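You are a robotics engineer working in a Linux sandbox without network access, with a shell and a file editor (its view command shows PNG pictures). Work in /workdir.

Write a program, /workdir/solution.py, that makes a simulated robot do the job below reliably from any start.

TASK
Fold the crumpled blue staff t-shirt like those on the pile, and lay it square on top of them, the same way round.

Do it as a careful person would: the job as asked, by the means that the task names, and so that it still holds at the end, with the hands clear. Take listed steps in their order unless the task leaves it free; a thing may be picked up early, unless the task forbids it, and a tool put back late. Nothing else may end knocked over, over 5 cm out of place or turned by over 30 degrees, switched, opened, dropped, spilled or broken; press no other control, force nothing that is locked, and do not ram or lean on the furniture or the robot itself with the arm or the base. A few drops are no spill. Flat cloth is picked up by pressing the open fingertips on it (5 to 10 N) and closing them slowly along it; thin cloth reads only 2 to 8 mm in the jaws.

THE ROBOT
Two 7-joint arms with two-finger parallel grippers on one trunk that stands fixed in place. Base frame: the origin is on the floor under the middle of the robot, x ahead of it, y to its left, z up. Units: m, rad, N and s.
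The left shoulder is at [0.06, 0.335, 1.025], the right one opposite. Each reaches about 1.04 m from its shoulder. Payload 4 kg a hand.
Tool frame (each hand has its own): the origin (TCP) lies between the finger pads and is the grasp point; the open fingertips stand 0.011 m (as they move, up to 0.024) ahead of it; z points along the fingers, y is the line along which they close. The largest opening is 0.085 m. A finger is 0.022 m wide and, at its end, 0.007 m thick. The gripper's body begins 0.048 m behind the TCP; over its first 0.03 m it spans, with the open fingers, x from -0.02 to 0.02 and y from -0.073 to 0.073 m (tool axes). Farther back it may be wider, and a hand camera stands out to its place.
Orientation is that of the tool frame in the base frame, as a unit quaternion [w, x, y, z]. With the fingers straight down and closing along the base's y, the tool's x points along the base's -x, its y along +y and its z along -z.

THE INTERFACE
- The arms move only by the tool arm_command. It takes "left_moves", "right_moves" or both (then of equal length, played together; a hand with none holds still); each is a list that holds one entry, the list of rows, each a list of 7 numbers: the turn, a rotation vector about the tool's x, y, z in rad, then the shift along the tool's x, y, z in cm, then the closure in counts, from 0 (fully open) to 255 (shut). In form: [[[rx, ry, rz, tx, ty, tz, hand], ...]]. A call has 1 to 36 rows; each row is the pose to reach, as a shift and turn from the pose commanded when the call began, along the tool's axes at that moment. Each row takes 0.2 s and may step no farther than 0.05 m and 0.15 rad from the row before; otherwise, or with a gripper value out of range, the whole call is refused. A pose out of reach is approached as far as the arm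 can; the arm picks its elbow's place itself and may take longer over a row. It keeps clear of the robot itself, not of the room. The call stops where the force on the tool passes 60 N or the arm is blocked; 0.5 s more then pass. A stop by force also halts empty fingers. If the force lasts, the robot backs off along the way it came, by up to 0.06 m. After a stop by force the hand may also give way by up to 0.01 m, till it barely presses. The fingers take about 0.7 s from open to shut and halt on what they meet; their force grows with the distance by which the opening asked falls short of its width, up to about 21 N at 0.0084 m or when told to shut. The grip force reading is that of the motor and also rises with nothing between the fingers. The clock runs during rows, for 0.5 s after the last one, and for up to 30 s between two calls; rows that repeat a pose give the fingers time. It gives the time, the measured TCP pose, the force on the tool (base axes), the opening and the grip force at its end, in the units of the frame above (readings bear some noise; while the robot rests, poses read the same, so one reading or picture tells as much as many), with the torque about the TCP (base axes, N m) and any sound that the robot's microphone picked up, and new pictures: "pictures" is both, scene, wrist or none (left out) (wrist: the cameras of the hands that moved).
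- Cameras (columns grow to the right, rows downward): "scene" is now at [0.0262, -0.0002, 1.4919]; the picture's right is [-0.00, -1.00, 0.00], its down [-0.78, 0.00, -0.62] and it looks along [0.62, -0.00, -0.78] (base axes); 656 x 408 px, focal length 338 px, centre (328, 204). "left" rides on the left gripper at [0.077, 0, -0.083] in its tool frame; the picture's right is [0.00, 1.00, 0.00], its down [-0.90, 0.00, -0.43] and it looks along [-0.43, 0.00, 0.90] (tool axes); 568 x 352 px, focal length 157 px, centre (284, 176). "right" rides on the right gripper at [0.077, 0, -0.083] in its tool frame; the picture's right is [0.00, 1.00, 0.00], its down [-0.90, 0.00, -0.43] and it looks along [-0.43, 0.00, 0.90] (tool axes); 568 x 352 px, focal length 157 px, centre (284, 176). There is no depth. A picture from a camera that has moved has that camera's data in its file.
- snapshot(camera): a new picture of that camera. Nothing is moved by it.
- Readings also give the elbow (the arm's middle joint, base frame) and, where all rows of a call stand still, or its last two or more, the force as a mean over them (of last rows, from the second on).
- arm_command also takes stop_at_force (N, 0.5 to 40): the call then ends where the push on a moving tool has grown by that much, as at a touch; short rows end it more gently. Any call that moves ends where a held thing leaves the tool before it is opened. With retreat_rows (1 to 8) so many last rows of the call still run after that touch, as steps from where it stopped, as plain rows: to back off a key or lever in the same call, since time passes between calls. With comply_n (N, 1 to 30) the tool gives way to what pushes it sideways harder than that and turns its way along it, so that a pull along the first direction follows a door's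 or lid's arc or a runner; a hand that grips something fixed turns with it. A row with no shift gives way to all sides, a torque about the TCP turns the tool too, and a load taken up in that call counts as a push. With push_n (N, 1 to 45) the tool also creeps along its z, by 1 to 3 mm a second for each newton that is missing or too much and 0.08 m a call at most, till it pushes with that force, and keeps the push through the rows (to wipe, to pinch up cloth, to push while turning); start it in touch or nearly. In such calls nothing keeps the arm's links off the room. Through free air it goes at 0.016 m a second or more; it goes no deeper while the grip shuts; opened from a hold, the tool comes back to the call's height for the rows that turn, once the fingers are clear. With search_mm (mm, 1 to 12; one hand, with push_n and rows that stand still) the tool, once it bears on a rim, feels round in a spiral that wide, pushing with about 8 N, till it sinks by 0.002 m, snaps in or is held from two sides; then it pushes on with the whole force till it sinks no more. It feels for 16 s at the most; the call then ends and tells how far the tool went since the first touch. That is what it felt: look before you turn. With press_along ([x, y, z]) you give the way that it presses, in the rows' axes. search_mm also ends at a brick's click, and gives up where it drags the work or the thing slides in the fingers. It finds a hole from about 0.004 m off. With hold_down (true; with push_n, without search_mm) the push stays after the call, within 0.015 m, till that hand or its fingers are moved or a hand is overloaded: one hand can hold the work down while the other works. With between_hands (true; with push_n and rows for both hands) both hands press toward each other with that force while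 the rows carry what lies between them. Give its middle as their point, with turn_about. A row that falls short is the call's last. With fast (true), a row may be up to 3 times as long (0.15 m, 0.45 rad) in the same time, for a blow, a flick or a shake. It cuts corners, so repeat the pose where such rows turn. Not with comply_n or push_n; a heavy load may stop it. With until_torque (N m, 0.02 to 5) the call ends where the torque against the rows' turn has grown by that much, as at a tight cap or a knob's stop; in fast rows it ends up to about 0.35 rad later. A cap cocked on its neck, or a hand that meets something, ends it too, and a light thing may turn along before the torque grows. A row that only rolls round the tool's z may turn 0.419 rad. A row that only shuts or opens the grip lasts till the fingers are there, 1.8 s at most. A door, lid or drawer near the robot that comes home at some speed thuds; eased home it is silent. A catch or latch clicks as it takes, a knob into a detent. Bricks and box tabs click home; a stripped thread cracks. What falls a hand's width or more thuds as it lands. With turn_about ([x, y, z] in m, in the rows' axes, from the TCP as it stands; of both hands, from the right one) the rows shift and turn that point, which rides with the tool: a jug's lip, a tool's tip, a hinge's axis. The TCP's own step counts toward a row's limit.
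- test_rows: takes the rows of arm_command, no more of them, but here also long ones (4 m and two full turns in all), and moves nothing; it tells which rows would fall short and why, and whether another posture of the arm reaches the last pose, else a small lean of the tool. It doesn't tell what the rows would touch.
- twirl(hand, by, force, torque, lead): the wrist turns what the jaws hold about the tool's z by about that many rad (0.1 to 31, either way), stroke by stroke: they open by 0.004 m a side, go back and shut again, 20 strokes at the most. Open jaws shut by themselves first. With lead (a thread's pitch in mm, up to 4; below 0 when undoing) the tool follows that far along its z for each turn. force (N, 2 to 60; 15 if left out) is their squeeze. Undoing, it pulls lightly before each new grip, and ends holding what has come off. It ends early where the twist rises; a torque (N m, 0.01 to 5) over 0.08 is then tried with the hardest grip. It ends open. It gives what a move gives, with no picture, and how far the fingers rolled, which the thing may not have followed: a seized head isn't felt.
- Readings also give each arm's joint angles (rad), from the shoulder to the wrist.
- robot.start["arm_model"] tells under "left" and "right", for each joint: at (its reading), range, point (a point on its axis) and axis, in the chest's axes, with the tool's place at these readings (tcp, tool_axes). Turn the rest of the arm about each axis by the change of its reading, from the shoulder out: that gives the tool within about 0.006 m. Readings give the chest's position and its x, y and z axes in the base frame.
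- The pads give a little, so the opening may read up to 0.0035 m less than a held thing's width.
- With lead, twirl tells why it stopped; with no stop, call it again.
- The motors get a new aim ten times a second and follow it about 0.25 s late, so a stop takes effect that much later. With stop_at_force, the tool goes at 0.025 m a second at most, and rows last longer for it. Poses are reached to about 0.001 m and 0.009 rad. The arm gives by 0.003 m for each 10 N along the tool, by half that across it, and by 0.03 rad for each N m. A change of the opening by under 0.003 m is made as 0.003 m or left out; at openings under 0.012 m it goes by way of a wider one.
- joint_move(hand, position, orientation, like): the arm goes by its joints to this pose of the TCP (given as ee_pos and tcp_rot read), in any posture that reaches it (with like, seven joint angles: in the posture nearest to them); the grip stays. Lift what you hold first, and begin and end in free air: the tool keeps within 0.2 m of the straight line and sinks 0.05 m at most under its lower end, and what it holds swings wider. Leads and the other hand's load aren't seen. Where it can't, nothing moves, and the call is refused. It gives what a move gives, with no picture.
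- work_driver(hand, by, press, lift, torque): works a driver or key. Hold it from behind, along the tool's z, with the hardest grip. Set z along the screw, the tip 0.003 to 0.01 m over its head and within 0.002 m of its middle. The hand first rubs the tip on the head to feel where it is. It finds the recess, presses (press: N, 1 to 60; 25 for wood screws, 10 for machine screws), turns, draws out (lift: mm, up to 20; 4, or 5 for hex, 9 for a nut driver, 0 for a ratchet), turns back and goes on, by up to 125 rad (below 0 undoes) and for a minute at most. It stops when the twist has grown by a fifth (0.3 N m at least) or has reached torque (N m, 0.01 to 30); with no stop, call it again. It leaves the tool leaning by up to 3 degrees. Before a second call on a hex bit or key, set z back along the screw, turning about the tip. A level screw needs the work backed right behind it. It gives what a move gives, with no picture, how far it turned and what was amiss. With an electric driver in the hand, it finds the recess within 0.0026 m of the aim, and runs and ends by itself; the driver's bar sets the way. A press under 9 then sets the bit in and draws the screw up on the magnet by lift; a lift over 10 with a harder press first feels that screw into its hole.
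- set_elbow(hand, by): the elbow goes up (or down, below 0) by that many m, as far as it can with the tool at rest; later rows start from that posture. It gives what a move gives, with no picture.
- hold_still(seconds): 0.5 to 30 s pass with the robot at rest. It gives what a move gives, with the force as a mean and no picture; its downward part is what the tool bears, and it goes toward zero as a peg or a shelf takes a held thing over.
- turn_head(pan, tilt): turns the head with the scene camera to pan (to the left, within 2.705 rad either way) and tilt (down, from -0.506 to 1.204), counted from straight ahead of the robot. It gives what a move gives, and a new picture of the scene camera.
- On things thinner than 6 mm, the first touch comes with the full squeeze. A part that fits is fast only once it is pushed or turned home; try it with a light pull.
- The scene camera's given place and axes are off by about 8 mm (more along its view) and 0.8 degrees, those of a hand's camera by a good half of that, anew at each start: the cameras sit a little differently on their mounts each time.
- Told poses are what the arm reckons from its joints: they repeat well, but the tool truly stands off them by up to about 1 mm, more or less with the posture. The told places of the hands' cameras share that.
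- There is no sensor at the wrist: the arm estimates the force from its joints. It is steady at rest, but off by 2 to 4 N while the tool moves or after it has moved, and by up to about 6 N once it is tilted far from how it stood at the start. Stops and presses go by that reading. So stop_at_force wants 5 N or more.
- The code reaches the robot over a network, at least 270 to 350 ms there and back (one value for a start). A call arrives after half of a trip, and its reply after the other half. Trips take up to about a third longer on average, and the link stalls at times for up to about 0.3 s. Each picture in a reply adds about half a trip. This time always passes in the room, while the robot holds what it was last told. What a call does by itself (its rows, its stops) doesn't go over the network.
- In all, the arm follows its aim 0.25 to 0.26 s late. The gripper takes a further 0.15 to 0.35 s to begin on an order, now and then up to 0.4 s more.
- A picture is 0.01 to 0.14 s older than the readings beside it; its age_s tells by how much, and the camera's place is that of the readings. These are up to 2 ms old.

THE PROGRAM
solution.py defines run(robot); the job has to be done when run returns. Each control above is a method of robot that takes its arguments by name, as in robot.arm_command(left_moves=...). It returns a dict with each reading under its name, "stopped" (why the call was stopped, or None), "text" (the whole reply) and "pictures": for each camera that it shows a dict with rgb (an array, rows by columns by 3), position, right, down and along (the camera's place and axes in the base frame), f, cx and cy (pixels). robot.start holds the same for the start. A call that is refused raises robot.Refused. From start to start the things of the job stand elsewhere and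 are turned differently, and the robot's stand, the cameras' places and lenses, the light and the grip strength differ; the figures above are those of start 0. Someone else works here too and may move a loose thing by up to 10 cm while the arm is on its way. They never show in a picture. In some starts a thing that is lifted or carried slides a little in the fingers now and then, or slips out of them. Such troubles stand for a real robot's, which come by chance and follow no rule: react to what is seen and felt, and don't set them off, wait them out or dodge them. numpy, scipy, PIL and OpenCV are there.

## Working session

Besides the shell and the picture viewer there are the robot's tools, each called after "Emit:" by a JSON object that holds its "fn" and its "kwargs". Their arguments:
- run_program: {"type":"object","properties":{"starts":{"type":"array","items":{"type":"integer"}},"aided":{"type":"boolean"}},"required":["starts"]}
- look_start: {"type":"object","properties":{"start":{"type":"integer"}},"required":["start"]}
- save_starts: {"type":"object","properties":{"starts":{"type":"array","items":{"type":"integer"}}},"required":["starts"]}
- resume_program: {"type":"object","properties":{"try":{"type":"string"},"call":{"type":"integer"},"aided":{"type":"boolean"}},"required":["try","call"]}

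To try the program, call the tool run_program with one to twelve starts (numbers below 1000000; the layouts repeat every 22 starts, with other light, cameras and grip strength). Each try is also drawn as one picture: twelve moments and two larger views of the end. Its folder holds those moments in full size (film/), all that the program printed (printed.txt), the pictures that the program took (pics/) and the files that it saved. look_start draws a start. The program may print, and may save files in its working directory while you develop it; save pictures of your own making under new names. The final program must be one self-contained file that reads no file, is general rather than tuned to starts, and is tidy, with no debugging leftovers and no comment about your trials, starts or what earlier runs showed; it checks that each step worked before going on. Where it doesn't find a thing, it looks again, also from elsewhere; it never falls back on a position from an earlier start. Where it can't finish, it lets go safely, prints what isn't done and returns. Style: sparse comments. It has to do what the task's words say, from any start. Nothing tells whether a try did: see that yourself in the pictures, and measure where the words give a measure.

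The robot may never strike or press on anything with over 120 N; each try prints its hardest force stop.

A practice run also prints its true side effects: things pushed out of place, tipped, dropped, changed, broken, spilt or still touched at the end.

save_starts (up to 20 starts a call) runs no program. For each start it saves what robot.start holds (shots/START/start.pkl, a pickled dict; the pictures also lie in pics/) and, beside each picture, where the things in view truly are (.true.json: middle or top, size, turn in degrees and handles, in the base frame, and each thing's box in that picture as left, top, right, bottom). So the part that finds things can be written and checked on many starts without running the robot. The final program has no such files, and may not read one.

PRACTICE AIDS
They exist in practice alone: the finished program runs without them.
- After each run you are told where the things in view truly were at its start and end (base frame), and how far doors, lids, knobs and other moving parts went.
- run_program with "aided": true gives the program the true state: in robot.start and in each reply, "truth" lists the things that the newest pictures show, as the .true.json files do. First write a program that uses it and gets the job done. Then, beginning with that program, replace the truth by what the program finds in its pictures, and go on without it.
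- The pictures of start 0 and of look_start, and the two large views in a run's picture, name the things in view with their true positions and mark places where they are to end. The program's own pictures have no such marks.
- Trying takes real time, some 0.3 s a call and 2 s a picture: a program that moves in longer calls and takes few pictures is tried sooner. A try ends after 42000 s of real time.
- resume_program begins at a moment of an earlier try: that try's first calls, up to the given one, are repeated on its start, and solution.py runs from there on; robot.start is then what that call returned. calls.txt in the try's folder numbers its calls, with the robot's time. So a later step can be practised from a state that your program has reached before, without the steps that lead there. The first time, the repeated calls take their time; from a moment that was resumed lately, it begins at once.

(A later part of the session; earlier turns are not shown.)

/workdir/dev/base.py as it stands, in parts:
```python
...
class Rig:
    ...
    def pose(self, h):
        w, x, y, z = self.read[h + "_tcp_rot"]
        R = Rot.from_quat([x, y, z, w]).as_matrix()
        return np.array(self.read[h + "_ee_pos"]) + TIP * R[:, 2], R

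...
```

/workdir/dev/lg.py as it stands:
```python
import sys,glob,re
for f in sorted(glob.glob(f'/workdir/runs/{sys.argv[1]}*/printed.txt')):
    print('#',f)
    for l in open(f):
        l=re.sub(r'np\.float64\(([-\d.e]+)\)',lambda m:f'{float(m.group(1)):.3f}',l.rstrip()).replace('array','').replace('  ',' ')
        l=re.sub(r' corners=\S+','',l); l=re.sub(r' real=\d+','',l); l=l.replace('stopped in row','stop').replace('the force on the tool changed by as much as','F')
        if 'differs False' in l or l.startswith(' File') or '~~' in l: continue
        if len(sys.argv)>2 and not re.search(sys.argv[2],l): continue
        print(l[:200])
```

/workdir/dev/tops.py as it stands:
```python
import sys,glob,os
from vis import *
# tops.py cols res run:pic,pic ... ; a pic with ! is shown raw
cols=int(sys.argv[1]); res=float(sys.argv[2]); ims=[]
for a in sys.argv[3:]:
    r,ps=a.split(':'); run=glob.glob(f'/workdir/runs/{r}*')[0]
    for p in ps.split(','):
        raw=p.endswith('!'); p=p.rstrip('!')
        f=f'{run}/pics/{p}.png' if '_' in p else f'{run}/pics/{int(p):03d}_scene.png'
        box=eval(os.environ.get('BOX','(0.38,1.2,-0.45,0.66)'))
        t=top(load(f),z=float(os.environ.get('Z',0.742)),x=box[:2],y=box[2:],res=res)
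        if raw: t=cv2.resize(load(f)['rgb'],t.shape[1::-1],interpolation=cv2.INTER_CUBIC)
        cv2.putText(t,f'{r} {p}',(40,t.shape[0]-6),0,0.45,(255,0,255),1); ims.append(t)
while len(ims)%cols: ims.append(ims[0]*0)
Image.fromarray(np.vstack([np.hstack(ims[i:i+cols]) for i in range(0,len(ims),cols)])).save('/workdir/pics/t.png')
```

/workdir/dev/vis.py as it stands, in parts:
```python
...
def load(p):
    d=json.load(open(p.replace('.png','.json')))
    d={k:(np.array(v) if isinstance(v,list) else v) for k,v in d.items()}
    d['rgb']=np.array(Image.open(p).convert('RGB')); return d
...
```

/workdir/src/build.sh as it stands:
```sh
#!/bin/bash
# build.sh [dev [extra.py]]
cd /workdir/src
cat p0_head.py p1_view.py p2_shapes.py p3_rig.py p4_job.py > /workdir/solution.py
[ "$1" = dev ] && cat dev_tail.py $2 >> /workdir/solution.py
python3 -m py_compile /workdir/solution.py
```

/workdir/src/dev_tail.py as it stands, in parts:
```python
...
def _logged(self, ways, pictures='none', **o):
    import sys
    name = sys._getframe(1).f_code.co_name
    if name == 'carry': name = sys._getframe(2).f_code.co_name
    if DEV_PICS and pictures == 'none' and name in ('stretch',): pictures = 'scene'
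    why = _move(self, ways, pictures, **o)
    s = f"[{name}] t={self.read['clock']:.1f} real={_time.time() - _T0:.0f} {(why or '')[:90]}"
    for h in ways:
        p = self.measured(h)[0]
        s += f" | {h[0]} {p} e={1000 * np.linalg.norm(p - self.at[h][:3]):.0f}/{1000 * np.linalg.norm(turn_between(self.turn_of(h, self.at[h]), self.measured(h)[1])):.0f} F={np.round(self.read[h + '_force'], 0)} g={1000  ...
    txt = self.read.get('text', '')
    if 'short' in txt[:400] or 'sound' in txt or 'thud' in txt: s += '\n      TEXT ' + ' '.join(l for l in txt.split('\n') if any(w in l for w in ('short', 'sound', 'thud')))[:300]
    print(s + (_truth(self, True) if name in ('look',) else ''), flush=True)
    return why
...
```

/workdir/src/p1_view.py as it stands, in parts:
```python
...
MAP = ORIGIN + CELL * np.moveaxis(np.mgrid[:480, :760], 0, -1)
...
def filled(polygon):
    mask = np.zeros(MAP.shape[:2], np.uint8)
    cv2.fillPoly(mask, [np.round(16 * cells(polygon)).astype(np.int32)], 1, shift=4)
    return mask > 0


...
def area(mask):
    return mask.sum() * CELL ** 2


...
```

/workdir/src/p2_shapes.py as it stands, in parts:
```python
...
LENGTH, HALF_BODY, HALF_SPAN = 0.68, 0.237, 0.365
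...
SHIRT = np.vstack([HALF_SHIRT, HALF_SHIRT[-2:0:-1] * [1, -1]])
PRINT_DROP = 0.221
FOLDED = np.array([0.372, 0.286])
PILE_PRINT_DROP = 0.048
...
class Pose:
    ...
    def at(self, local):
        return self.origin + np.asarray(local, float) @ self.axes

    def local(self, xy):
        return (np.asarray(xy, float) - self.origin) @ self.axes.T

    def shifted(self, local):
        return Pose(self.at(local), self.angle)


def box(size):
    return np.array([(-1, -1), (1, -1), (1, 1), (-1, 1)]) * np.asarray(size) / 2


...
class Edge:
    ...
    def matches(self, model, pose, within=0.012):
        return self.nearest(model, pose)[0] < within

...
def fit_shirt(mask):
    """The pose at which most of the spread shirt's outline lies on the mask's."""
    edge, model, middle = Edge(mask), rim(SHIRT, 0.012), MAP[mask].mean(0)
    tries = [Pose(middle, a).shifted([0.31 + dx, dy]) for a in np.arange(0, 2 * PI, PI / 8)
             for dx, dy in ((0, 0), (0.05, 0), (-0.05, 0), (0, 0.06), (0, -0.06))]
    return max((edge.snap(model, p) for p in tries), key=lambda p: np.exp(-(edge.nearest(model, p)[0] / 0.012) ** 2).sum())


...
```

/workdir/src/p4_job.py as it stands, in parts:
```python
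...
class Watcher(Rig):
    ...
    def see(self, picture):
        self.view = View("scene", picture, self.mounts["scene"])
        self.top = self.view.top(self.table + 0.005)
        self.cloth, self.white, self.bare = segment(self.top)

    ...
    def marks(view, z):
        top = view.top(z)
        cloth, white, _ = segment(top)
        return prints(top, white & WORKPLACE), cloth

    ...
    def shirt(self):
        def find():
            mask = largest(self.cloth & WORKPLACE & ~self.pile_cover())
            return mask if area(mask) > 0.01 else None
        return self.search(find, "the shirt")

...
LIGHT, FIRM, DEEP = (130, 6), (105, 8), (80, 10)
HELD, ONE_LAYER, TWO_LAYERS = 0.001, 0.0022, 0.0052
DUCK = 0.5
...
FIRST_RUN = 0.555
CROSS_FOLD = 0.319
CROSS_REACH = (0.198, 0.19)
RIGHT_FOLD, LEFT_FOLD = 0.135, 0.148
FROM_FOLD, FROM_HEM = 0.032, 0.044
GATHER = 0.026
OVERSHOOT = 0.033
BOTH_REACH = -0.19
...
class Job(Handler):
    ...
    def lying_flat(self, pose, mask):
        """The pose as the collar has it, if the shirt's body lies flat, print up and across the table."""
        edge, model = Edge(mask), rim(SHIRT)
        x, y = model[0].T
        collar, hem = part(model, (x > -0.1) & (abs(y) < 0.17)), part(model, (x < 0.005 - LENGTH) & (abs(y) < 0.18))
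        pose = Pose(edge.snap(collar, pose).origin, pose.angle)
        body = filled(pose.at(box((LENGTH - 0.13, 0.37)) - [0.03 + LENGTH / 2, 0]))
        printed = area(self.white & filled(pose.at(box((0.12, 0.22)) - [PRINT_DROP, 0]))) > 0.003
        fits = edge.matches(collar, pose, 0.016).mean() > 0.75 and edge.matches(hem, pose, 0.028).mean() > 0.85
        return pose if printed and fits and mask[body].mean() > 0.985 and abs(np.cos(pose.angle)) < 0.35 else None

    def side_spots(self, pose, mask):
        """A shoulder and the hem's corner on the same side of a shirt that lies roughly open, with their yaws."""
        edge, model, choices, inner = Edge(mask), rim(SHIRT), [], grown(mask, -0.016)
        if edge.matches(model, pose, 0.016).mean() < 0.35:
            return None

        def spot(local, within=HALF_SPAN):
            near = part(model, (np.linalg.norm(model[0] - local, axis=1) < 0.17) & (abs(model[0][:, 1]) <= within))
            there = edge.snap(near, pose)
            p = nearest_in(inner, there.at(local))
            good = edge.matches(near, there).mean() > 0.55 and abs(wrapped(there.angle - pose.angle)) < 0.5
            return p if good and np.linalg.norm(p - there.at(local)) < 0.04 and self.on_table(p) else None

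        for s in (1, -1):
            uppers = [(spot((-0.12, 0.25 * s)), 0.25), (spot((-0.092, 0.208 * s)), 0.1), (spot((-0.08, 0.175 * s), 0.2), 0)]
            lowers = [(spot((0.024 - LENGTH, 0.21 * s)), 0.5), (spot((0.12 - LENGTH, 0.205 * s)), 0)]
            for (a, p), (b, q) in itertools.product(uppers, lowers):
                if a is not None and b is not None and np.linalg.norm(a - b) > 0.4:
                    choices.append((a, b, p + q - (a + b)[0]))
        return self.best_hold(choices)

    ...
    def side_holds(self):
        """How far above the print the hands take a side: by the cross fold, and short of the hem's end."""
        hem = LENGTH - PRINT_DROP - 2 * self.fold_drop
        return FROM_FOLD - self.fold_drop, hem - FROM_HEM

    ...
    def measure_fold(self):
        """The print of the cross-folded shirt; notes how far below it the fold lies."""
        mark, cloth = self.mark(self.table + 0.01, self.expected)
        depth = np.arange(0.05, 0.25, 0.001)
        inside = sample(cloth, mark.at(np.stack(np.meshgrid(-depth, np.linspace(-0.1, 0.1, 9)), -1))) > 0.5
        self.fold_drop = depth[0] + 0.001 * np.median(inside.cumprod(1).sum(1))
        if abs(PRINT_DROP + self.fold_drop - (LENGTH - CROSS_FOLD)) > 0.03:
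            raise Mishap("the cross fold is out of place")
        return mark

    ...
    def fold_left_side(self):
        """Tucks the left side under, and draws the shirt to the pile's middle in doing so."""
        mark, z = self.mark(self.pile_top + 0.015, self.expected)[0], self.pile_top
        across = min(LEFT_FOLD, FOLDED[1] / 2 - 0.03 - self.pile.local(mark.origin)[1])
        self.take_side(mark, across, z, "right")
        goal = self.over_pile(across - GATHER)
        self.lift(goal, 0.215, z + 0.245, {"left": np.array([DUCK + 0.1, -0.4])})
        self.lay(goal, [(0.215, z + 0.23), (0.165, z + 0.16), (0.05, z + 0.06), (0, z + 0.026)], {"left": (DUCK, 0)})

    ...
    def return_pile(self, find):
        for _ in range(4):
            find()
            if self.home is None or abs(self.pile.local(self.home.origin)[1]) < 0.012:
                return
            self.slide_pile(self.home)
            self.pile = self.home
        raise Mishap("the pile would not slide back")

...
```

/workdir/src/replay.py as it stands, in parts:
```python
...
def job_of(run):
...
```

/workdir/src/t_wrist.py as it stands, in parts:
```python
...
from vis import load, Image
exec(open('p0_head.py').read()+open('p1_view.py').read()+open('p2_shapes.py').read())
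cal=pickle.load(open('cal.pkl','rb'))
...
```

```bash
cd /workdir/src; python3 - <<'EOF'
def sub(path, old, new):
    s=open(path).read(); assert s.count(old)==1, (path, old, s.count(old)); open(path,'w').write(s.replace(old,new))
P='p4_job.py'
sub('p2_shapes.py','PRINT_DROP = 0.221','PRINT_DROP = 0.224')
sub('p2_shapes.py','FOLDED = np.array([0.372, 0.286])','FOLDED = np.array([0.36, 0.28])')
sub(P,'CROSS_FOLD = 0.319','CROSS_FOLD = 0.338')
sub(P,'RIGHT_FOLD, LEFT_FOLD = 0.135, 0.148','RIGHT_FOLD, LEFT_FOLD = 0.131, 0.144')
sub(P,'FROM_FOLD, FROM_HEM = 0.032, 0.044','FROM_FOLD, FROM_HEM, FROM_COLLAR = 0.032, 0.047, 0.068')
sub(P,'OVERSHOOT = 0.033','OVERSHOOT = 0.038')
sub(P,'return FROM_FOLD - self.fold_drop, hem - FROM_HEM','return FROM_FOLD - self.fold_drop, min(hem - FROM_HEM, PRINT_DROP - FROM_COLLAR)')
sub(P,'0.001, 0.0022, 0.0052','0.001, 0.0022, 0.0059')
sub(P,'spot((0.024 - LENGTH, 0.21 * s))','spot((0.017 - LENGTH, 0.21 * s))')
sub(P,'FOLDED[1] / 2 - 0.03 - self.pile','FOLDED[1] / 2 - 0.027 - self.pile')
sub(P,'''        """The pose as the collar has it, if''','''        """The pose as collar and print have it, if''')
sub(P,'''        printed = area(self.white & filled(pose.at(box((0.12, 0.22)) - [PRINT_DROP, 0]))) > 0.003
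        fits = edge.matches(collar, pose, 0.016).mean() > 0.75 and edge.matches(hem, pose, 0.028).mean() > 0.85
        return pose if printed and fits and mask[body].mean() > 0.985 and abs(np.cos(pose.angle)) < 0.35 else None
''','''        letters = self.white & filled(pose.at(box((0.13, 0.22)) - [PRINT_DROP, 0]))
        fits = edge.matches(collar, pose, 0.016).mean() > 0.75 and edge.matches(hem, pose, 0.028).mean() > 0.85
        if area(letters) < 0.003 or not fits or mask[body].mean() < 0.985 or abs(np.cos(pose.angle)) > 0.35:
            return None
        return pose.shifted([0.6 * (pose.local(MAP[letters])[:, 0].mean() + PRINT_DROP), 0])
''')
sub(P,'if abs(PRINT_DROP + self.fold_drop - (LENGTH - CROSS_FOLD)) > 0.03:','if abs(PRINT_DROP + self.fold_drop - FOLDED[0]) > 0.025:')
EOF
cat > /tmp/d.py <<'EOF'
import sys; sys.path.insert(0,'/workdir/src')
from replay import *
for r,flat in (('023_start0',49),('023_start5',33),('024_start6',30),('024_start8',48),('024_start13',67),('024_start2',48)):
    run='/workdir/runs/'+r; j=job_of(run); j.see(load(f'{run}/pics/{flat:03d}_scene.png')); m=j.shirt(); pose=j.lying_flat(fit_shirt(m),m)
    L=j.white&filled(pose.at(box((0.13,0.22))-[PRINT_DROP,0])); mk=[q for q in j.marks(j.view,j.table+0.003)[0] if q.origin[1]>-0.1]
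    print(r,pose.origin,pose.local(MAP[L]).mean(0),pose.local(mk[0].origin))
EOF
python3 /tmp/d.py; grep -n "FOLDED" p4_job.py | cut -c1-170
```

```text
023_start0 [0.76  0.422] [-0.224  0.009] [-0.223  0.008]
023_start5 [0.756 0.406] [-0.226  0.03 ] [-0.225  0.029]
024_start6 [0.74  0.521] [-0.224  0.022] [-0.222  0.022]
024_start8 [0.748 0.37 ] [-0.218  0.008] [-0.216  0.007]
024_start13 [0.752 0.392] [-0.224  0.013] [-0.223  0.01 ]
024_start2 [0.757 0.439] [-0.226  0.002] [-0.226 -0.001]
106:            beside = [sample(cloth, p.at(rim(box(FOLDED + 0.09))[0])).mean() for p in piles]
112:        if sample(self.cloth, self.pile.at(rim(box(FOLDED - 0.03))[0])).mean() < 0.95:
117:        foot, eye = self.pile.at(box(FOLDED + 0.01)), self.view.position
143:        clear = (abs(self.pile.local(spot)) > FOLDED / 2 + 0.045).any()
227:        return self.pile.at(box(FOLDED))[:, 1].max(), self.left_edge
242:        touch, end = (p.at([0, -way * (FOLDED[1] / 2 + 0.012 - 0.025 * lean)]) for p in (self.pile, goal))
460:        if abs(PRINT_DROP + self.fold_drop - FOLDED[0]) > 0.025:
491:        across = min(LEFT_FOLD, FOLDED[1] / 2 - 0.027 - self.pile.local(mark.origin)[1])
503:        beyond = cloth & filled(self.pile.at(box(FOLDED + 0.12))) & ~filled(self.pile.at(box(FOLDED + 0.056)))
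```

```bash
cd /workdir/src; python3 - <<'EOF'
def sub(path, old, new):
    s=open(path).read(); assert s.count(old)==1, (path, old, s.count(old)); open(path,'w').write(s.replace(old,new))
P='p4_job.py'
sub(P,'box(FOLDED + 0.01)), self.view','box(FOLDED + 0.02)), self.view')
sub(P,'> FOLDED / 2 + 0.045).any()','> FOLDED / 2 + 0.048).any()')
sub(P,'self.home.origin)[1]) < 0.012','self.home.origin)[1]) < 0.02')
sub(P,'box(FOLDED + 0.09))[0])','box(FOLDED + 0.1))[0])')
sub(P,'box(FOLDED - 0.03))[0])','box(FOLDED - 0.04))[0])')
sub('dev_tail.py',"name in ('stretch',): pictures","name in ('stretch', 'lift'): pictures")
EOF
./build.sh dev; python3 t_mock.py 0 all 2>&1 | tail -1 | cut -c1-150; cp ../solution.py ../dev/sol_025.py
```

```text
      corners=[[0.678,-0.258,0.749],[0.667,0.298,0.783],[0.495,0.183,0.751],[0.607,-0.284,0.754]] top_z=0.801 own_corners=[[0.542,-0.045,0.742],[0.545
```

Emit:
{"fn": "run_program", "kwargs": {"starts": [8,2], "aided": true}}

```text
start 8: the program ran to its end; ended at 308 s after 74 calls; force stops 0; side effects: none; picture: runs/025_start8/film.png
truly, at the start (base frame, m): blue staff t-shirt middle [0.645, -0.013, 0.761], its own corners (two of the hem, then the upper outer ends) [[0.56, -0.115, 0.742], [0.564, -0.148, 0.742], [0.524, 0.089, 0.742], [0.606, 0.212, 0.747]], the middle of its top edge [0.737, 0.15, 0.745], 27% lying open
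truly, at the end (base frame, m): blue staff t-shirt middle [0.704, -0.557, 0.794], its own corners (two of the hem, then the upper outer ends) [[0.795, -0.515, 0.786], [0.822, -0.583, 0.782], [0.748, -0.512, 0.78], [0.773, -0.564, 0.787]], the middle of its top edge [0.902, -0.536, 0.789], 31% lying open; folded blue t-shirt middle [0.715, -0.551, 0.769], turned -87.0 degrees; folded blue t-shirt middle [0.72, -0.554, 0.749], turned -89.0 degrees
 e=2/4 F=[ 2. -2.  0.] g=4.4 | r [ 0.79  -0.054  0.806] e=1/7 F=[ 1. -0.  1.] g=6.5
[look] t=272.0 real=2713  | l [0.479 0.619 1.052] e=2/1 F=[-1.  1. -0.] g=41.1 | r [ 0.42  -0.68   1.051] e=1/4 F=[ 1. -1.  2.] g=41.7
      corners=[[0.871,-0.298,0.774],[0.818,-0.026,0.796],[0.498,-0.078,0.799],[0.54,-0.334,0.792]] top_z=0.828 own_corners=[[0.777,-0.145,0.786],[0.806,-0.213,0.782],[0.73,-0.144,0.78],[0.757,-0.195,0.787]] lies_open=0.3 neck=[0.883,-0.163,0.788]
[mark] t=276.5 real=2716  | r [ 0.593 -0.187  1.085] e=1/8 F=[ 1. -0.  1.] g=85.2
  == mark (array([ 0.651, -0.191]), np.float64(7.7)) 
  == inspect None ((array([0.046, 0.004]), np.float64(-2.0)), (array([ 0.697, -0.182]), np.float64(5.7)))
[slide_pile] t=280.4 real=2719  | r [0.681 0.006 0.859] e=1/5 F=[1. 0. 1.] g=85.2
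  == differs False 
[slide_pile] t=282.3 real=2721  | r [0.681 0.006 0.766] e=1/9 F=[ 1. -1.  2.] g=85.2
[slide_pile] t=283.8 real=2722  | r [0.681 0.006 0.743] e=4/8 F=[-0. -2.  6.] g=85.2
[slide_pile] t=288.8 real=2794  | r [ 0.703 -0.406  0.738] e=3/3 F=[-1.  2.  4.] g=85.2
[look] t=293.3 real=2814  | l [0.479 0.621 1.05 ] e=1/1 F=[ 1. -1. -2.] g=41.1 | r [ 0.422 -0.68   1.049] e=2/5 F=[ 2. -1.  0.] g=85.2
      corners=[[0.885,-0.67,0.774],[0.84,-0.397,0.795],[0.517,-0.439,0.798],[0.553,-0.697,0.792]] top_z=0.827 own_corners=[[0.795,-0.515,0.786],[0.822,-0.583,0.782],[0.748,-0.512,0.78],[0.773,-0.564,0.787]] lies_open=0.31 neck=[0.902,-0.536,0.789]
      pile [0.715, -0.551, 0.769] -87.0
      pile [0.72, -0.554, 0.749] -89.0
[mark] t=298.0 real=2817  | r [ 0.605 -0.555  1.084] e=1/7 F=[ 0. -0.  0.] g=85.2
  == mark (array([ 0.669, -0.557]), np.float64(5.9)) 
  == inspect None ((array([0.046, 0.004]), np.float64(-2.0)), (array([ 0.714, -0.548]), np.float64(3.9)))
[look] t=300.4 real=2819  | l [0.479 0.621 1.05 ] e=1/1 F=[ 2.  0. -2.] g=41.1 | r [ 0.42 -0.68  1.05] e=1/2 F=[ 2. -0.  1.] g=85.2
      corners=[[0.885,-0.67,0.774],[0.84,-0.397,0.795],[0.517,-0.439,0.798],[0.553,-0.697,0.792]] top_z=0.827 own_corners=[[0.795,-0.515,0.786],[0.822,-0.583,0.782],[0.748,-0.512,0.78],[0.773,-0.564,0.787]] lies_open=0.31 neck=[0.902,-0.536,0.789]
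      pile [0.715, -0.551, 0.769] -87.0
      pile [0.72, -0.554, 0.749] -89.0
[closeups] t=305.1 real=2822  | r [ 0.42  -0.681  1.049] e=1/5 F=[ 1. -2.  1.] g=85.2 | l [ 0.715 -0.147  0.949] e=2/8 F=[-1. -1. -0.] g=84.8
[closeups] t=307.2 real=2823  | l [ 0.716 -0.146  0.802] e=3/2 F=[-1. -0.  1.] g=84.8
Done: the shirt lies folded on the pile.

start 2: the program ran to its end; ended at 342 s after 86 calls; force stops 0; side effects: none; picture: runs/025_start2/film.png
truly, at the start (base frame, m): blue staff t-shirt middle [0.677, 0.043, 0.761], its own corners (two of the hem, then the upper outer ends) [[0.586, -0.053, 0.742], [0.588, -0.086, 0.742], [0.563, 0.152, 0.742], [0.653, 0.271, 0.747]], the middle of its top edge [0.78, 0.199, 0.745], 27% lying open
truly, at the end (base frame, m): blue staff t-shirt middle [0.687, -0.506, 0.79], its own corners (two of the hem, then the upper outer ends) [[0.826, -0.46, 0.781], [0.838, -0.535, 0.781], [0.717, -0.461, 0.78], [0.736, -0.534, 0.788]], the middle of its top edge [0.866, -0.506, 0.783], 29% lying open; folded blue t-shirt middle [0.709, -0.504, 0.769], turned -87.0 degrees; folded blue t-shirt middle [0.714, -0.507, 0.749], turned -89.0 degrees
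] e=3/4 F=[-1.  0.  0.] g=6.1
[lay] t=298.2 real=2904  | l [ 0.553 -0.076  0.807] e=1/3 F=[ 3. -2.  2.] g=4.5 | r [ 0.798 -0.06   0.807] e=1/7 F=[-1. -0.  1.] g=6.1
[look] t=304.7 real=2938  | l [0.48  0.619 1.053] e=3/9 F=[ 1. -1. -2.] g=41.3 | r [ 0.421 -0.681  1.048] e=3/9 F=[-0.  0.  0.] g=41.9
      corners=[[0.857,-0.321,0.794],[0.83,-0.04,0.801],[0.515,-0.071,0.812],[0.539,-0.338,0.814]] top_z=0.82 own_corners=[[0.819,-0.143,0.781],[0.832,-0.218,0.781],[0.71,-0.146,0.78],[0.73,-0.219,0.788]] lies_open=0.29 neck=[0.859,-0.189,0.783]
[mark] t=309.3 real=2941  | r [ 0.596 -0.189  1.088] e=3/10 F=[-0.  1.  1.] g=85.1
  == mark (array([ 0.649, -0.189]), np.float64(4.0)) 
  == inspect None ((array([0.052, 0.001]), np.float64(-0.3)), (array([ 0.701, -0.185]), np.float64(3.7)))
[slide_pile] t=313.3 real=2943  | r [0.69  0.006 0.86 ] e=2/9 F=[0. 0. 1.] g=85.1
  == differs False 
[slide_pile] t=315.2 real=2944  | r [0.69  0.004 0.767] e=1/8 F=[1. 0. 1.] g=85.1
[slide_pile] t=316.6 real=2945  | r [0.69  0.005 0.745] e=5/13 F=[-1. -1.  7.] g=85.1
[slide_pile] t=321.3 real=2992  | r [ 0.701 -0.359  0.739] e=2/2 F=[1. 6. 3.] g=85.1
[look] t=326.1 real=3007  | l [0.48  0.621 1.05 ] e=1/9 F=[ 2. -1.  0.] g=41.3 | r [ 0.42  -0.678  1.051] e=2/7 F=[-1.  0.  1.] g=85.1
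      corners=[[0.861,-0.638,0.794],[0.839,-0.356,0.801],[0.524,-0.382,0.812],[0.542,-0.649,0.814]] top_z=0.82 own_corners=[[0.826,-0.46,0.781],[0.838,-0.535,0.781],[0.717,-0.461,0.78],[0.736,-0.534,0.788]] lies_open=0.29 neck=[0.866,-0.506,0.783]
      pile [0.709, -0.504, 0.769] -87.0
[mark] t=330.7 real=3009  | r [ 0.603 -0.506  1.084] e=1/5 F=[ 0.  1. -0.] g=85.1
  == mark (array([ 0.655, -0.503]), np.float64(2.7)) 
  == inspect None ((array([0.052, 0.001]), np.float64(-0.3)), (array([ 0.708, -0.5  ]), np.float64(2.4)))
[look] t=333.9 real=3012  | l [0.48  0.621 1.05 ] e=1/9 F=[ 1. -1. -1.] g=41.3 | r [ 0.421 -0.68   1.05 ] e=2/4 F=[-1. -0. -0.] g=85.1
      corners=[[0.861,-0.638,0.794],[0.839,-0.356,0.801],[0.524,-0.382,0.812],[0.542,-0.649,0.814]] top_z=0.82 own_corners=[[0.826,-0.46,0.781],[0.838,-0.535,0.781],[0.717,-0.461,0.78],[0.736,-0.534,0.788]] lies_open=0.29 neck=[0.866,-0.506,0.783]
      pile [0.709, -0.504, 0.769] -87.0
[closeups] t=339.1 real=3015  | r [ 0.42  -0.68   1.049] e=1/4 F=[ 1. -0.  0.] g=85.1 | l [ 0.708 -0.098  0.948] e=2/7 F=[ 0. -2.  1.] g=85.1
[closeups] t=341.9 real=3016  | l [ 0.708 -0.1    0.799] e=1/6 F=[ 1. -2.  1.] g=85.1
Done: the shirt lies folded on the pile.
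```

```bash
cd /workdir/dev; python3 fin.py 025 023; cd ..; for s in 8 2; do python3 dev/lg.py 025_start$s | sed -n '/== spread/,/slide_pile.* 0.00/p' | grep -v "find_pile\|== mark\|\[mark\|cross_spots\|\[look\|pile \[\|slide" | cut -c1-165; done
```

```text
 == spread (([0.747, 0.369]), 90.600)
[grab] t=103.3 | l [0.942 0.031 0.838] e=4/6 F=[ 1. 0. -2.] g=48.5 | r [0.556 0.024 0.835] e=7/7 F=[1. 0. 0.] g=50.8
[grab] t=105.9 | l [0.941 0.03 0.756] e=1/8 F=[ 0. 0. -1.] g=48.5 | r [0.552 0.025 0.75 ] e=1/9 F=[ 1. -1. -0.] g=47.9
[grab] t=113.5 | l [0.948 0.028 0.755] e=0/15 F=[-1. -0. 9.] g=2.7 | r [0.552 0.026 0.751] e=0/8 F=[ 1. -1. 8.] g=5.6
[lift] t=118.6 | l [0.912 0.482 1.121] e=6/25 F=[-0. 1. -0.] g=2.7 | r [0.504 0.486 1.116] e=10/10 F=[ 1. -1. 0.] g=2.4
[stretch] t=121.4 | l [0.928 0.486 1.128] e=2/10 F=[-4. 2. -2.] g=2.7 | r [0.485 0.485 1.125] e=3/6 F=[4. 0. 0.] g=2.4
[lay] t=125.3 | l [0.927 0.084 0.787] e=2/6 F=[-4. 0. 0.] g=2.7 | r [0.481 0.084 0.794] e=7/10 F=[5. 0. 1.] g=2.4
[lay] t=126.6 | l [0.927 0.036 0.764] e=2/7 F=[-4. 1. -0.] g=2.7 | r [0.484 0.034 0.763] e=1/9 F=[ 5. -1. 1.] g=2.4
   top_z=0.781 own_corners=[[0.616,0.27,0.743],[0.884,0.23,0.741],[0.962,0.178,0.741],[0.476,0.229,0.642]] lies_open=0.48 neck=[0.737,0.346,0.751]
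   top_z=0.781 own_corners=[[0.616,0.27,0.743],[0.884,0.23,0.741],[0.962,0.178,0.741],[0.476,0.229,0.642]] lies_open=0.48 neck=[0.737,0.346,0.751]
 == measure_fold (([0.678, 0.11 ]), 88.300) 0.13
[grab] t=162.0 | r [0.542 0.015 0.843] e=3/6 F=[ 1. -1. 0.] g=58.5 | l [0.553 0.262 0.841] e=1/2 F=[2. 1. 0.] g=60.0
[grab] t=165.3 | r [0.545 0.018 0.749] e=2/6 F=[ 2. -1. 0.] g=58.5 | l [0.553 0.262 0.75 ] e=1/2 F=[1. 0. 0.] g=58.5
[grab] t=172.4 | r [0.547 0.02 0.751] e=0/16 F=[ 1. -1. 10.] g=6.0 | l [0.556 0.262 0.754] e=0/11 F=[ 3. -1. 10.] g=7.1
[lift] t=177.4 | l [ 0.791 -0.14  1.283] e=9/6 F=[-2. 2. -0.] g=6.5 | r [ 0.54 -0.144 1.283] e=9/7 F=[ 4. 0. -2.] g=4.8
[lay] t=181.5 | l [0.794 0.276 0.803] e=2/5 F=[-0. 0. -1.] g=6.5 | r [0.544 0.278 0.802] e=3/6 F=[2. 1. 2.] g=4.4
[lay] t=183.1 | l [0.792 0.331 0.761] e=1/2 F=[ 1. -2. 2.] g=6.5 | r [0.543 0.329 0.76 ] e=2/3 F=[ 1. 0. -1.] g=4.4
   top_z=0.802 own_corners=[[0.816,0.293,0.749],[0.797,0.007,0.742],[0.718,-0.145,0.797],[0.76,0.226,0.741]] lies_open=0.43 neck=[0.838,0.169,0.748]
 == measure_fold (([0.635, 0.213]), -1.900) 0.123
[grab] t=200.1 | l [0.539 0.087 0.839] e=2/7 F=[ 1. 2. -0.] g=58.0 | r [0.788 0.076 0.834] e=7/9 F=[-0. 1. 1.] g=58.5
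[grab] t=202.0 | l [0.54 0.085 0.754] e=0/9 F=[0. 0. 1.] g=58.0 | r [0.787 0.077 0.754] e=1/12 F=[1. 1. 3.] g=58.5
[grab] t=208.1 | l [0.542 0.086 0.754] e=0/9 F=[0. 2. 9.] g=5.6 | r [0.789 0.078 0.758] e=0/8 F=[ 1. -0. 10.] g=6.8
[lift] t=211.6 | l [0.516 0.139 1.254] e=6/7 F=[ 2. -1. -2.] g=4.8 | r [0.774 0.163 1.247] e=13/12 F=[ 0. -0. -3.] g=6.5
[lay] t=216.2 | l [ 0.562 -0.283 0.839] e=1/4 F=[ 0. -1. -1.] g=4.8 | r [ 0.816 -0.257 0.842] e=5/10 F=[1. 0. 1.] g=6.5
[lay] t=217.7 | l [ 0.567 -0.338 0.802] e=1/4 F=[-0. 1. 0.] g=4.8 | r [ 0.818 -0.313 0.803] e=1/11 F=[0. 0. 2.] g=6.5
   top_z=0.827 own_corners=[[0.803,-0.012,0.742],[0.81,-0.218,0.782],[0.727,-0.149,0.78],[0.748,0.08,0.746]] lies_open=0.36 neck=[0.888,-0.222,0.782]
[grab] t=236.4 | l [ 0.574 -0.084 0.878] e=3/3 F=[ 0. 1. -0.] g=57.1 | r [ 0.821 -0.079 0.883] e=3/6 F=[2. 2. 1.] g=58.8
[grab] t=238.9 | l [ 0.572 -0.085 0.793] e=1/3 F=[1. 0. 0.] g=57.1 | r [ 0.82 -0.08  0.793] e=2/4 F=[ 1. -0. 0.] g=58.8
[grab] t=246.4 | l [ 0.575 -0.09  0.793] e=0/16 F=[ 2. -0. 11.] g=6.5 | r [ 0.821 -0.076 0.793] e=0/25 F=[ 2. 2. 10.] g=4.4
[grab] t=249.2 | r [ 0.81 -0.08  0.806] e=14/19 F=[0. 0. 0.] g=65.3
[grab] t=250.4 | r [ 0.813 -0.077 0.792] e=1/2 F=[1. 0. 0.] g=65.6
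[grab] t=258.1 | r [ 0.816 -0.08  0.794] e=0/15 F=[ 2. -4. 11.] g=7.1
[lift] t=261.2 | l [ 0.562 -0.288 1.013] e=12/5 F=[-0. 1. -1.] g=4.4 | r [ 0.81 -0.264 1.014] e=12/4 F=[-0. -0. 2.] g=6.5
[lay] t=263.8 | l [ 0.548 -0.128 0.841] e=1/5 F=[ 1. -2. 0.] g=4.4 | r [ 0.794 -0.103 0.839] e=1/7 F=[1. 0. 0.] g=6.5
[lay] t=265.4 | l [ 0.543 -0.078 0.807] e=2/4 F=[ 2. -2. 0.] g=4.4 | r [ 0.79 -0.054 0.806] e=1/7 F=[ 1. -0. 1.] g=6.5
   top_z=0.828 own_corners=[[0.777,-0.145,0.786],[0.806,-0.213,0.782],[0.73,-0.144,0.78],[0.757,-0.195,0.787]] lies_open=0.3 neck=[0.883,-0.163,0.788]
 == inspect None ((([0.046, 0.004]), -2.000), (([ 0.697, -0.182]), 5.700))
 == spread (([0.753, 0.415]), 88.600)
[grab] t=163.7 | l [0.935 0.068 0.84 ] e=1/6 F=[ 2. -2. 0.] g=48.3 | r [0.553 0.073 0.836] e=10/13 F=[1. 1. 1.] g=50.9
[grab] t=167.2 | l [0.934 0.068 0.754] e=1/6 F=[ 2. -2. 1.] g=48.3 | r [0.546 0.078 0.75 ] e=0/5 F=[0. 0. 0.] g=49.6
[grab] t=174.5 | l [0.94 0.069 0.755] e=0/12 F=[-0. 0. 8.] g=6.1 | r [0.546 0.08 0.751] e=0/6 F=[-0. -0. 9.] g=5.1
[lift] t=178.2 | l [0.91 0.484 1.117] e=10/20 F=[-0. -3. -1.] g=5.6 | r [0.504 0.483 1.119] e=8/9 F=[-0. -2. -3.] g=3.2
[stretch] t=181.2 stop 4 (right hand): F was asked; the | l [0.924 0.487 1.128] e=0/4 F=[-2. -3. 0.] g=5.1 | r [0.496 0.483 1.124] e=0/10 F=[ 2. -1. -1.] g=3.2
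[lay] t=185.0 | l [0.92 0.085 0.788] e=2/8 F=[-1. -2. 1.] g=5.1 | r [0.494 0.088 0.789] e=4/14 F=[3. 2. 0.] g=3.2
[lay] t=186.2 | l [0.921 0.036 0.762] e=2/8 F=[-1. 0. 5.] g=5.6 | r [0.495 0.035 0.762] e=0/2 F=[2. 2. 1.] g=3.2
   top_z=0.781 own_corners=[[0.508,0.302,0.741],[0.907,0.28,0.742],[0.916,0.249,0.769],[0.469,0.2,0.655]] lies_open=0.46 neck=[0.709,0.333,0.747]
   top_z=0.781 own_corners=[[0.508,0.302,0.741],[0.907,0.28,0.742],[0.916,0.249,0.769],[0.469,0.2,0.655]] lies_open=0.46 neck=[0.709,0.333,0.747]
 == measure_fold (([0.703, 0.122]), 90.600) 0.117
[grab] t=217.9 | r [0.573 0.034 0.837] e=4/12 F=[-1. -0. -0.] g=58.4 | l [0.57 0.277 0.842] e=1/7 F=[ 2. -2. -2.] g=58.4
[grab] t=220.5 | r [0.572 0.036 0.751] e=1/6 F=[-1. 1. -1.] g=58.4 | l [0.57 0.277 0.751] e=1/8 F=[ 1. -1. 0.] g=58.4
[grab] t=223.8 | r [0.574 0.038 0.753] e=0/18 F=[-1. 1. 10.] g=6.7 | l [0.572 0.277 0.752] e=0/7 F=[1. 0. 9.] g=6.4
[lift] t=228.7 | l [ 0.788 -0.144 1.286] e=9/7 F=[-3. -2. 1.] g=6.1 | r [ 0.546 -0.146 1.281] e=12/12 F=[ 5. -0. -2.] g=6.7
[lay] t=233.2 | l [0.796 0.279 0.8 ] e=6/3 F=[-2. -3. -0.] g=5.1 | r [0.547 0.278 0.807] e=7/8 F=[ 3. -1. 0.] g=6.4
[lay] t=234.7 | l [0.793 0.33 0.763] e=2/3 F=[-0. -2. 0.] g=5.1 | r [0.547 0.331 0.764] e=3/8 F=[ 2. -1. 4.] g=6.7
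   top_z=0.791 own_corners=[[0.817,0.273,0.741],[0.814,0.027,0.743],[0.719,-0.124,0.788],[0.694,0.252,0.741]] lies_open=0.41 neck=[0.841,0.213,0.745]
 == measure_fold (([0.63 , 0.228]), 1.400) 0.117
[grab] t=252.0 | l [0.548 0.095 0.841] e=1/2 F=[ 1. -1. 0.] g=58.4 | r [0.787 0.102 0.845] e=5/11 F=[-0. 0. 0.] g=57.6
[grab] t=253.8 | l [0.548 0.096 0.753] e=2/3 F=[ 3. -2. 1.] g=58.4 | r [0.789 0.102 0.755] e=1/6 F=[-0. 0. 2.] g=57.6
[grab] t=257.6 | l [0.55 0.094 0.756] e=0/10 F=[-0. -1. 11.] g=4.8 | r [0.791 0.102 0.758] e=0/13 F=[-1. -1. 9.] g=8.3
[lift] t=261.2 | l [0.534 0.143 1.255] e=5/8 F=[ 4. -0. -1.] g=4.5 | r [0.783 0.154 1.252] e=10/6 F=[-6. -1. -0.] g=7.7
[lay] t=265.8 | l [ 0.565 -0.281 0.837] e=3/8 F=[ 3. -1. -1.] g=4.5 | r [ 0.814 -0.263 0.835] e=6/8 F=[-1. 1. 0.] g=7.2
[lay] t=267.4 | l [ 0.568 -0.336 0.804] e=2/8 F=[3. 1. 4.] g=4.8 | r [ 0.817 -0.319 0.804] e=3/11 F=[-2. 4. 3.] g=7.2
   top_z=0.81 own_corners=[[0.816,-0.022,0.742],[0.838,-0.251,0.785],[0.71,-0.147,0.781],[0.712,0.102,0.743]] lies_open=0.39 neck=[0.859,-0.23,0.783]
[grab] t=284.4 | l [ 0.559 -0.088 0.877] e=4/5 F=[ 2. -0. 1.] g=57.6 | r [ 0.799 -0.082 0.88 ] e=1/7 F=[-1. 0. 1.] g=60.0
[grab] t=287.0 | l [ 0.559 -0.09  0.793] e=1/1 F=[ 1. -1. 1.] g=57.6 | r [ 0.799 -0.081 0.791] e=2/5 F=[-0. 1. 2.] g=57.9
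[grab] t=290.9 | l [ 0.561 -0.092 0.794] e=0/5 F=[ 2. -0. 10.] g=4.5 | r [ 0.801 -0.08  0.794] e=0/13 F=[-2. 1. 10.] g=6.1
[lift] t=293.9 | l [ 0.563 -0.291 1.015] e=10/5 F=[ 3. -2. 1.] g=4.5 | r [ 0.811 -0.278 1.012] e=14/5 F=[-2. 0. 1.] g=6.1
[lay] t=296.5 | l [ 0.555 -0.125 0.842] e=2/3 F=[ 2. -1. 0.] g=4.5 | r [ 0.801 -0.108 0.842] e=3/4 F=[-1. 0. 0.] g=6.1
[lay] t=298.2 | l [ 0.553 -0.076 0.807] e=1/3 F=[ 3. -2. 2.] g=4.5 | r [ 0.798 -0.06  0.807] e=1/7 F=[-1. -0. 1.] g=6.1
   top_z=0.82 own_corners=[[0.819,-0.143,0.781],[0.832,-0.218,0.781],[0.71,-0.146,0.78],[0.73,-0.219,0.788]] lies_open=0.29 neck=[0.859,-0.189,0.783]
 == inspect None ((([0.052, 0.001]), -0.300), (([ 0.701, -0.185]), 3.700))
```

View /workdir/pics/t.png

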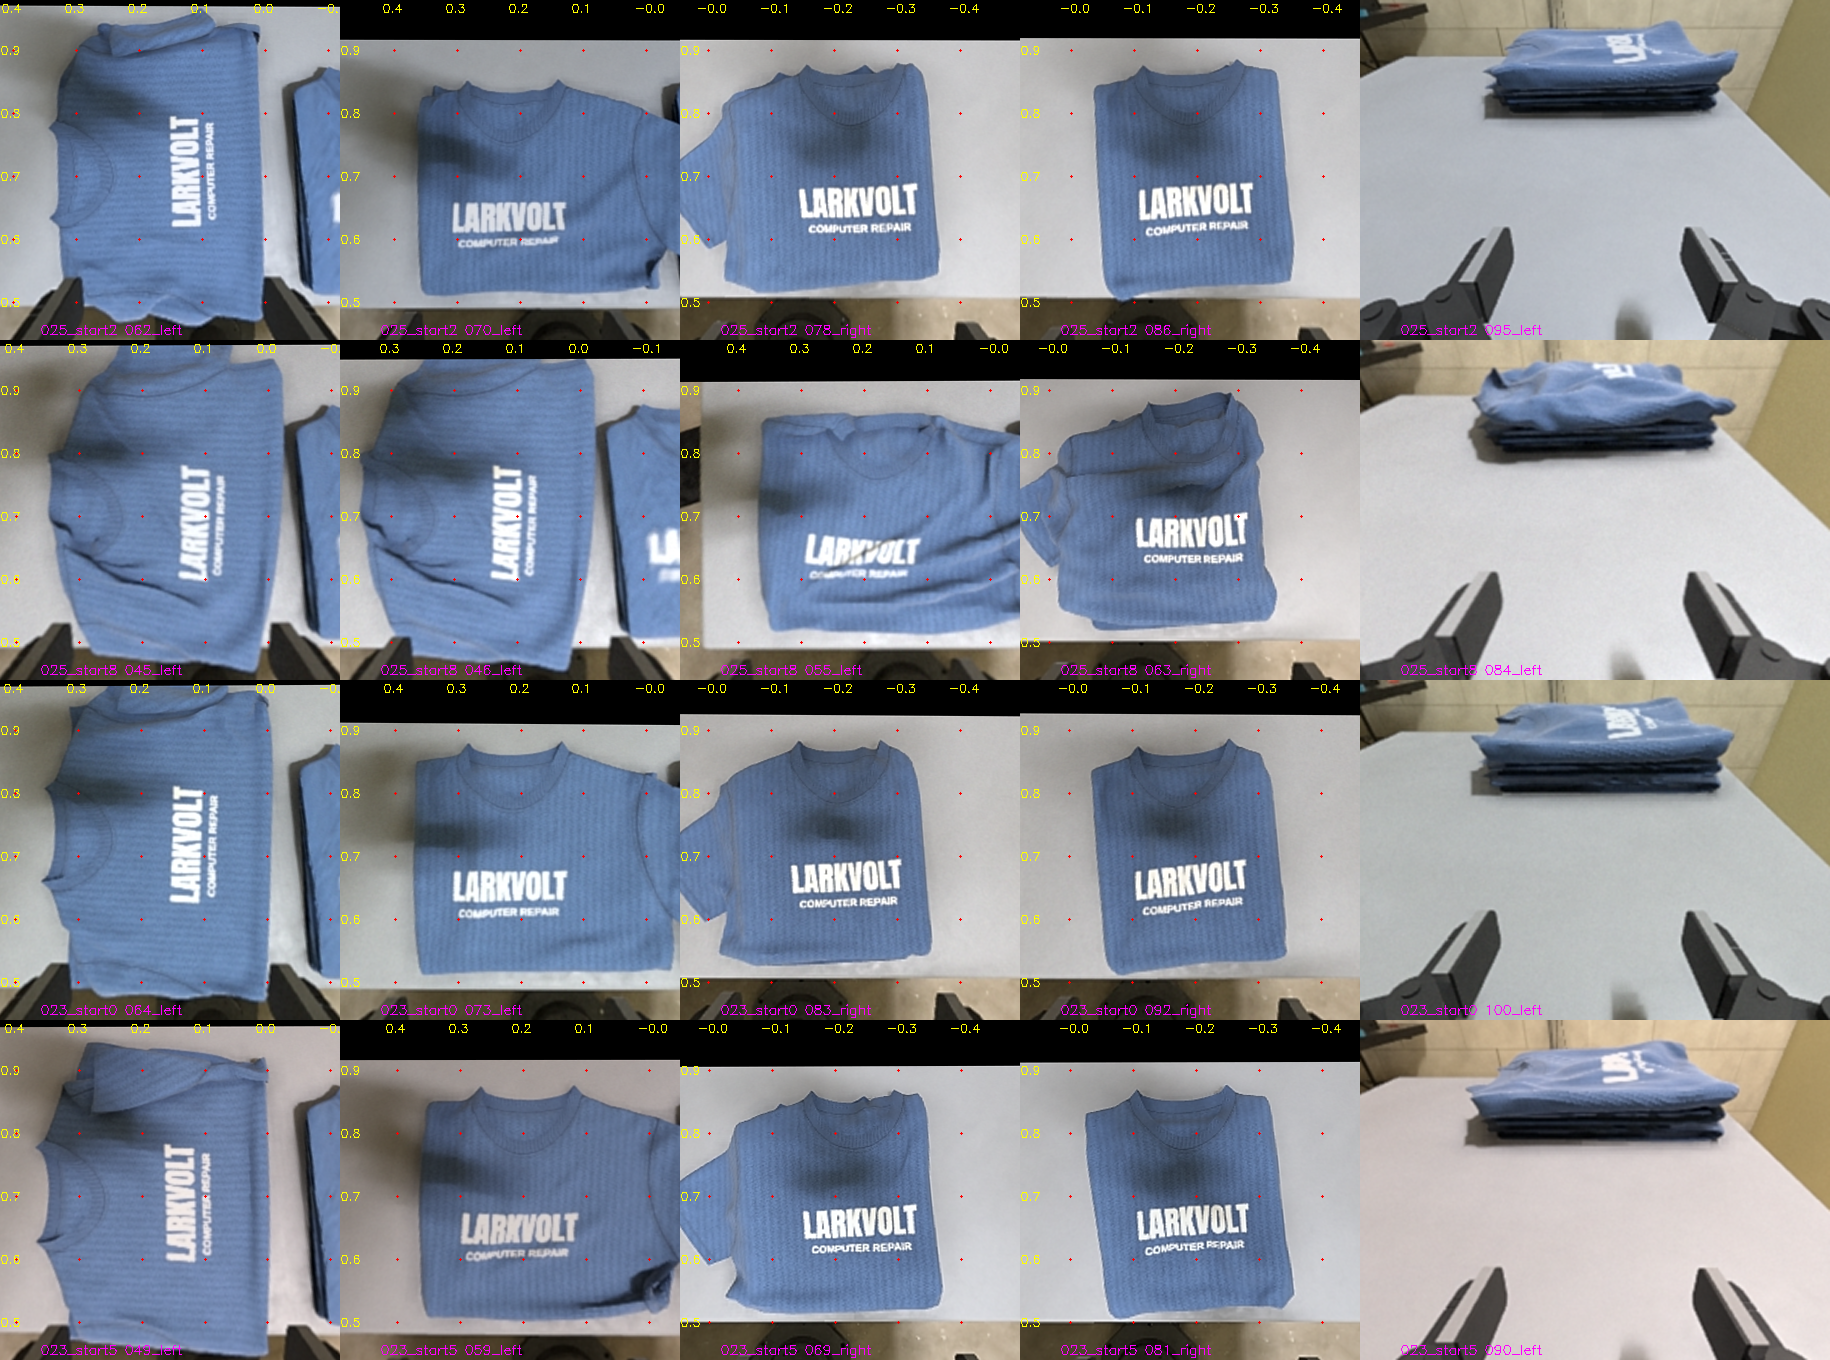

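```bash
cd /workdir; ls runs/025_start8/pics | grep png | tr '\n' ' ' | sed 's/.png//g'; echo; ls runs/025_start2/pics | grep png | tr '\n' ' ' | sed 's/.png//g'; echo; python3 dev/lg.py 025_start8 | sed -n '/corner_spots/,/== spread/p' | grep -v "\[look" | cut -c1-175
```

```text
000_left 000_right 000_scene 001_scene 002_left 002_right 003_left 003_right 005_scene 009_scene 010_scene 014_scene 019_scene 020_scene 024_scene 025_scene 029_scene 030_scene 034_scene 035_scene 038_scene 039_scene 044_scene 045_left 046_left 047_scene 051_scene 054_scene 055_left 056_scene 059_scene 062_scene 063_right 064_scene 071_scene 074_scene 075_right 076_scene 080_scene 081_right 082_scene 084_left 
000_left 000_right 000_scene 001_scene 002_left 002_right 003_left 003_right 005_scene 009_scene 010_scene 013_scene 018_scene 019_scene 023_scene 024_scene 028_scene 029_scene 033_scene 034_scene 038_scene 039_scene 043_scene 044_scene 047_scene 048_scene 052_scene 053_scene 056_scene 057_scene 061_scene 062_left 063_scene 066_scene 069_scene 070_left 071_scene 074_scene 077_scene 078_right 079_scene 082_scene 085_scene 086_right 087_scene 091_scene 092_right 093_scene 095_left 
 == corner_spots ({'left': ([0.606, 0.189]), 'right': ([ 0.585, -0.131])}, {'left': 1.506, 'right': -1.636})
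[grab] t=30.3 | l [0.605 0.189 0.841] e=1/2 F=[ 0. 0. -1.] g=42.0 | r [ 0.586 -0.132 0.84 ] e=2/3 F=[ 1. -1. -0.] g=42.0
[grab] t=33.1 | l [0.606 0.189 0.753] e=3/4 F=[ 0. -0. 5.] g=42.0 | r [ 0.586 -0.131 0.753] e=3/14 F=[ 0. -2. 8.] g=42.3
[grab] t=39.3 | l [0.606 0.189 0.754] e=0/9 F=[2. 0. 6.] g=6.5 | r [ 0.584 -0.13  0.756] e=0/14 F=[ 1. -1. 6.] g=5.6
[lift] t=44.3 | l [0.391 0.189 1.418] e=3/3 F=[ 0. -0. -2.] g=3.2 | r [ 0.401 -0.142 1.419] e=8/16 F=[ 1. 0. -1.] g=4.8
[stretch] t=48.3 stop 14 (left hand): F was asked; the | l [0.393 0.247 1.421] e=0/6 F=[ 1. -2. -1.] g=3.2 | r [ 0.392 -0.199 1.421] e=0/7 F=[0. 2. 0.] g=4.8
[lay] t=54.2 | l [1.005 0.248 0.797] e=5/8 F=[ 1. -3. -0.] g=3.2 | r [ 1.006 -0.204 0.798] e=8/15 F=[0. 4. 0.] g=3.6
[lay] t=55.5 | l [1.038 0.246 0.783] e=2/4 F=[-1. -1. -2.] g=3.2 | r [ 1.039 -0.199 0.783] e=4/5 F=[1. 4. 1.] g=3.6
   top_z=0.78 own_corners=[[1.019,-0.134,0.747],[0.664,-0.332,0.746],[0.46,0.031,0.71],[1.079,0.268,0.769]] lies_open=0.84 neck=[0.73,0.26,0.742]
   pile [0.71, -0.554, 0.769] -89.0
   pile [0.716, -0.562, 0.749] -91.0
 == lying_flat None
 == side_spots ({'left': ([0.528, 0.093]), 'right': ([ 0.693, -0.32 ])}, {'left': 1.951, 'right': -1.190})
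[grab] t=65.7 | l [0.529 0.094 0.838] e=4/5 F=[ 1. 1. -0.] g=51.2 | r [ 0.694 -0.323 0.837] e=5/11 F=[2. 0. 1.] g=51.2
[grab] t=68.7 | l [0.528 0.093 0.75 ] e=1/9 F=[ 1. -1. -1.] g=49.1 | r [ 0.692 -0.321 0.751] e=1/11 F=[1. 0. 0.] g=49.1
[grab] t=72.6 | l [0.529 0.092 0.75 ] e=0/9 F=[1. 0. 8.] g=3.2 | r [ 0.695 -0.32  0.75 ] e=0/11 F=[1. 0. 8.] g=3.2
[lift] t=77.6 | l [0.401 0.242 1.391] e=7/6 F=[ 1. 0. -2.] g=3.2 | r [ 0.383 -0.204 1.391] e=9/8 F=[1. 0. 1.] g=2.7
[stretch] t=81.8 | l [0.404 0.294 1.398] e=1/3 F=[ 2. -2. -1.] g=3.2 | r [ 0.382 -0.26  1.397] e=1/9 F=[1. 2. 2.] g=2.7
[lay] t=87.2 | l [0.935 0.274 0.801] e=4/6 F=[-0. -0. -2.] g=3.2 | r [ 0.911 -0.286 0.801] e=7/11 F=[ 1. -0. 2.] g=2.7
[lay] t=88.5 | l [0.964 0.27 0.766] e=2/10 F=[ 0. 1. -1.] g=3.2 | r [ 0.943 -0.282 0.766] e=1/11 F=[ 2. -0. 2.] g=2.7
   top_z=0.767 own_corners=[[0.513,-0.309,0.744],[0.939,-0.28,0.745],[0.882,0.273,0.751],[0.461,0.23,0.656]] lies_open=0.87 neck=[0.746,0.357,0.742]
   pile [0.71, -0.554, 0.769] -89.0
   pile [0.716, -0.562, 0.749] -91.0
 == lying_flat (([0.747, 0.369]), 90.600)
 == cross_spots ({'left': ([0.941, 0.029]), 'right': ([0.553, 0.025])}, {'left': 3.151, 'right': -3.132})
 == sweep_flap False
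 == spread (([0.747, 0.369]), 90.600)
```

```bash
cd /workdir/dev; BOX="(0.38,1.1,-0.4,0.6)" python3 tops.py 4 0.0022 025_start8:29,35!,38,51! 025_start2:47,53!,56,66! 023_start0:49,55!,58,58!
```

```text
(no output)
```

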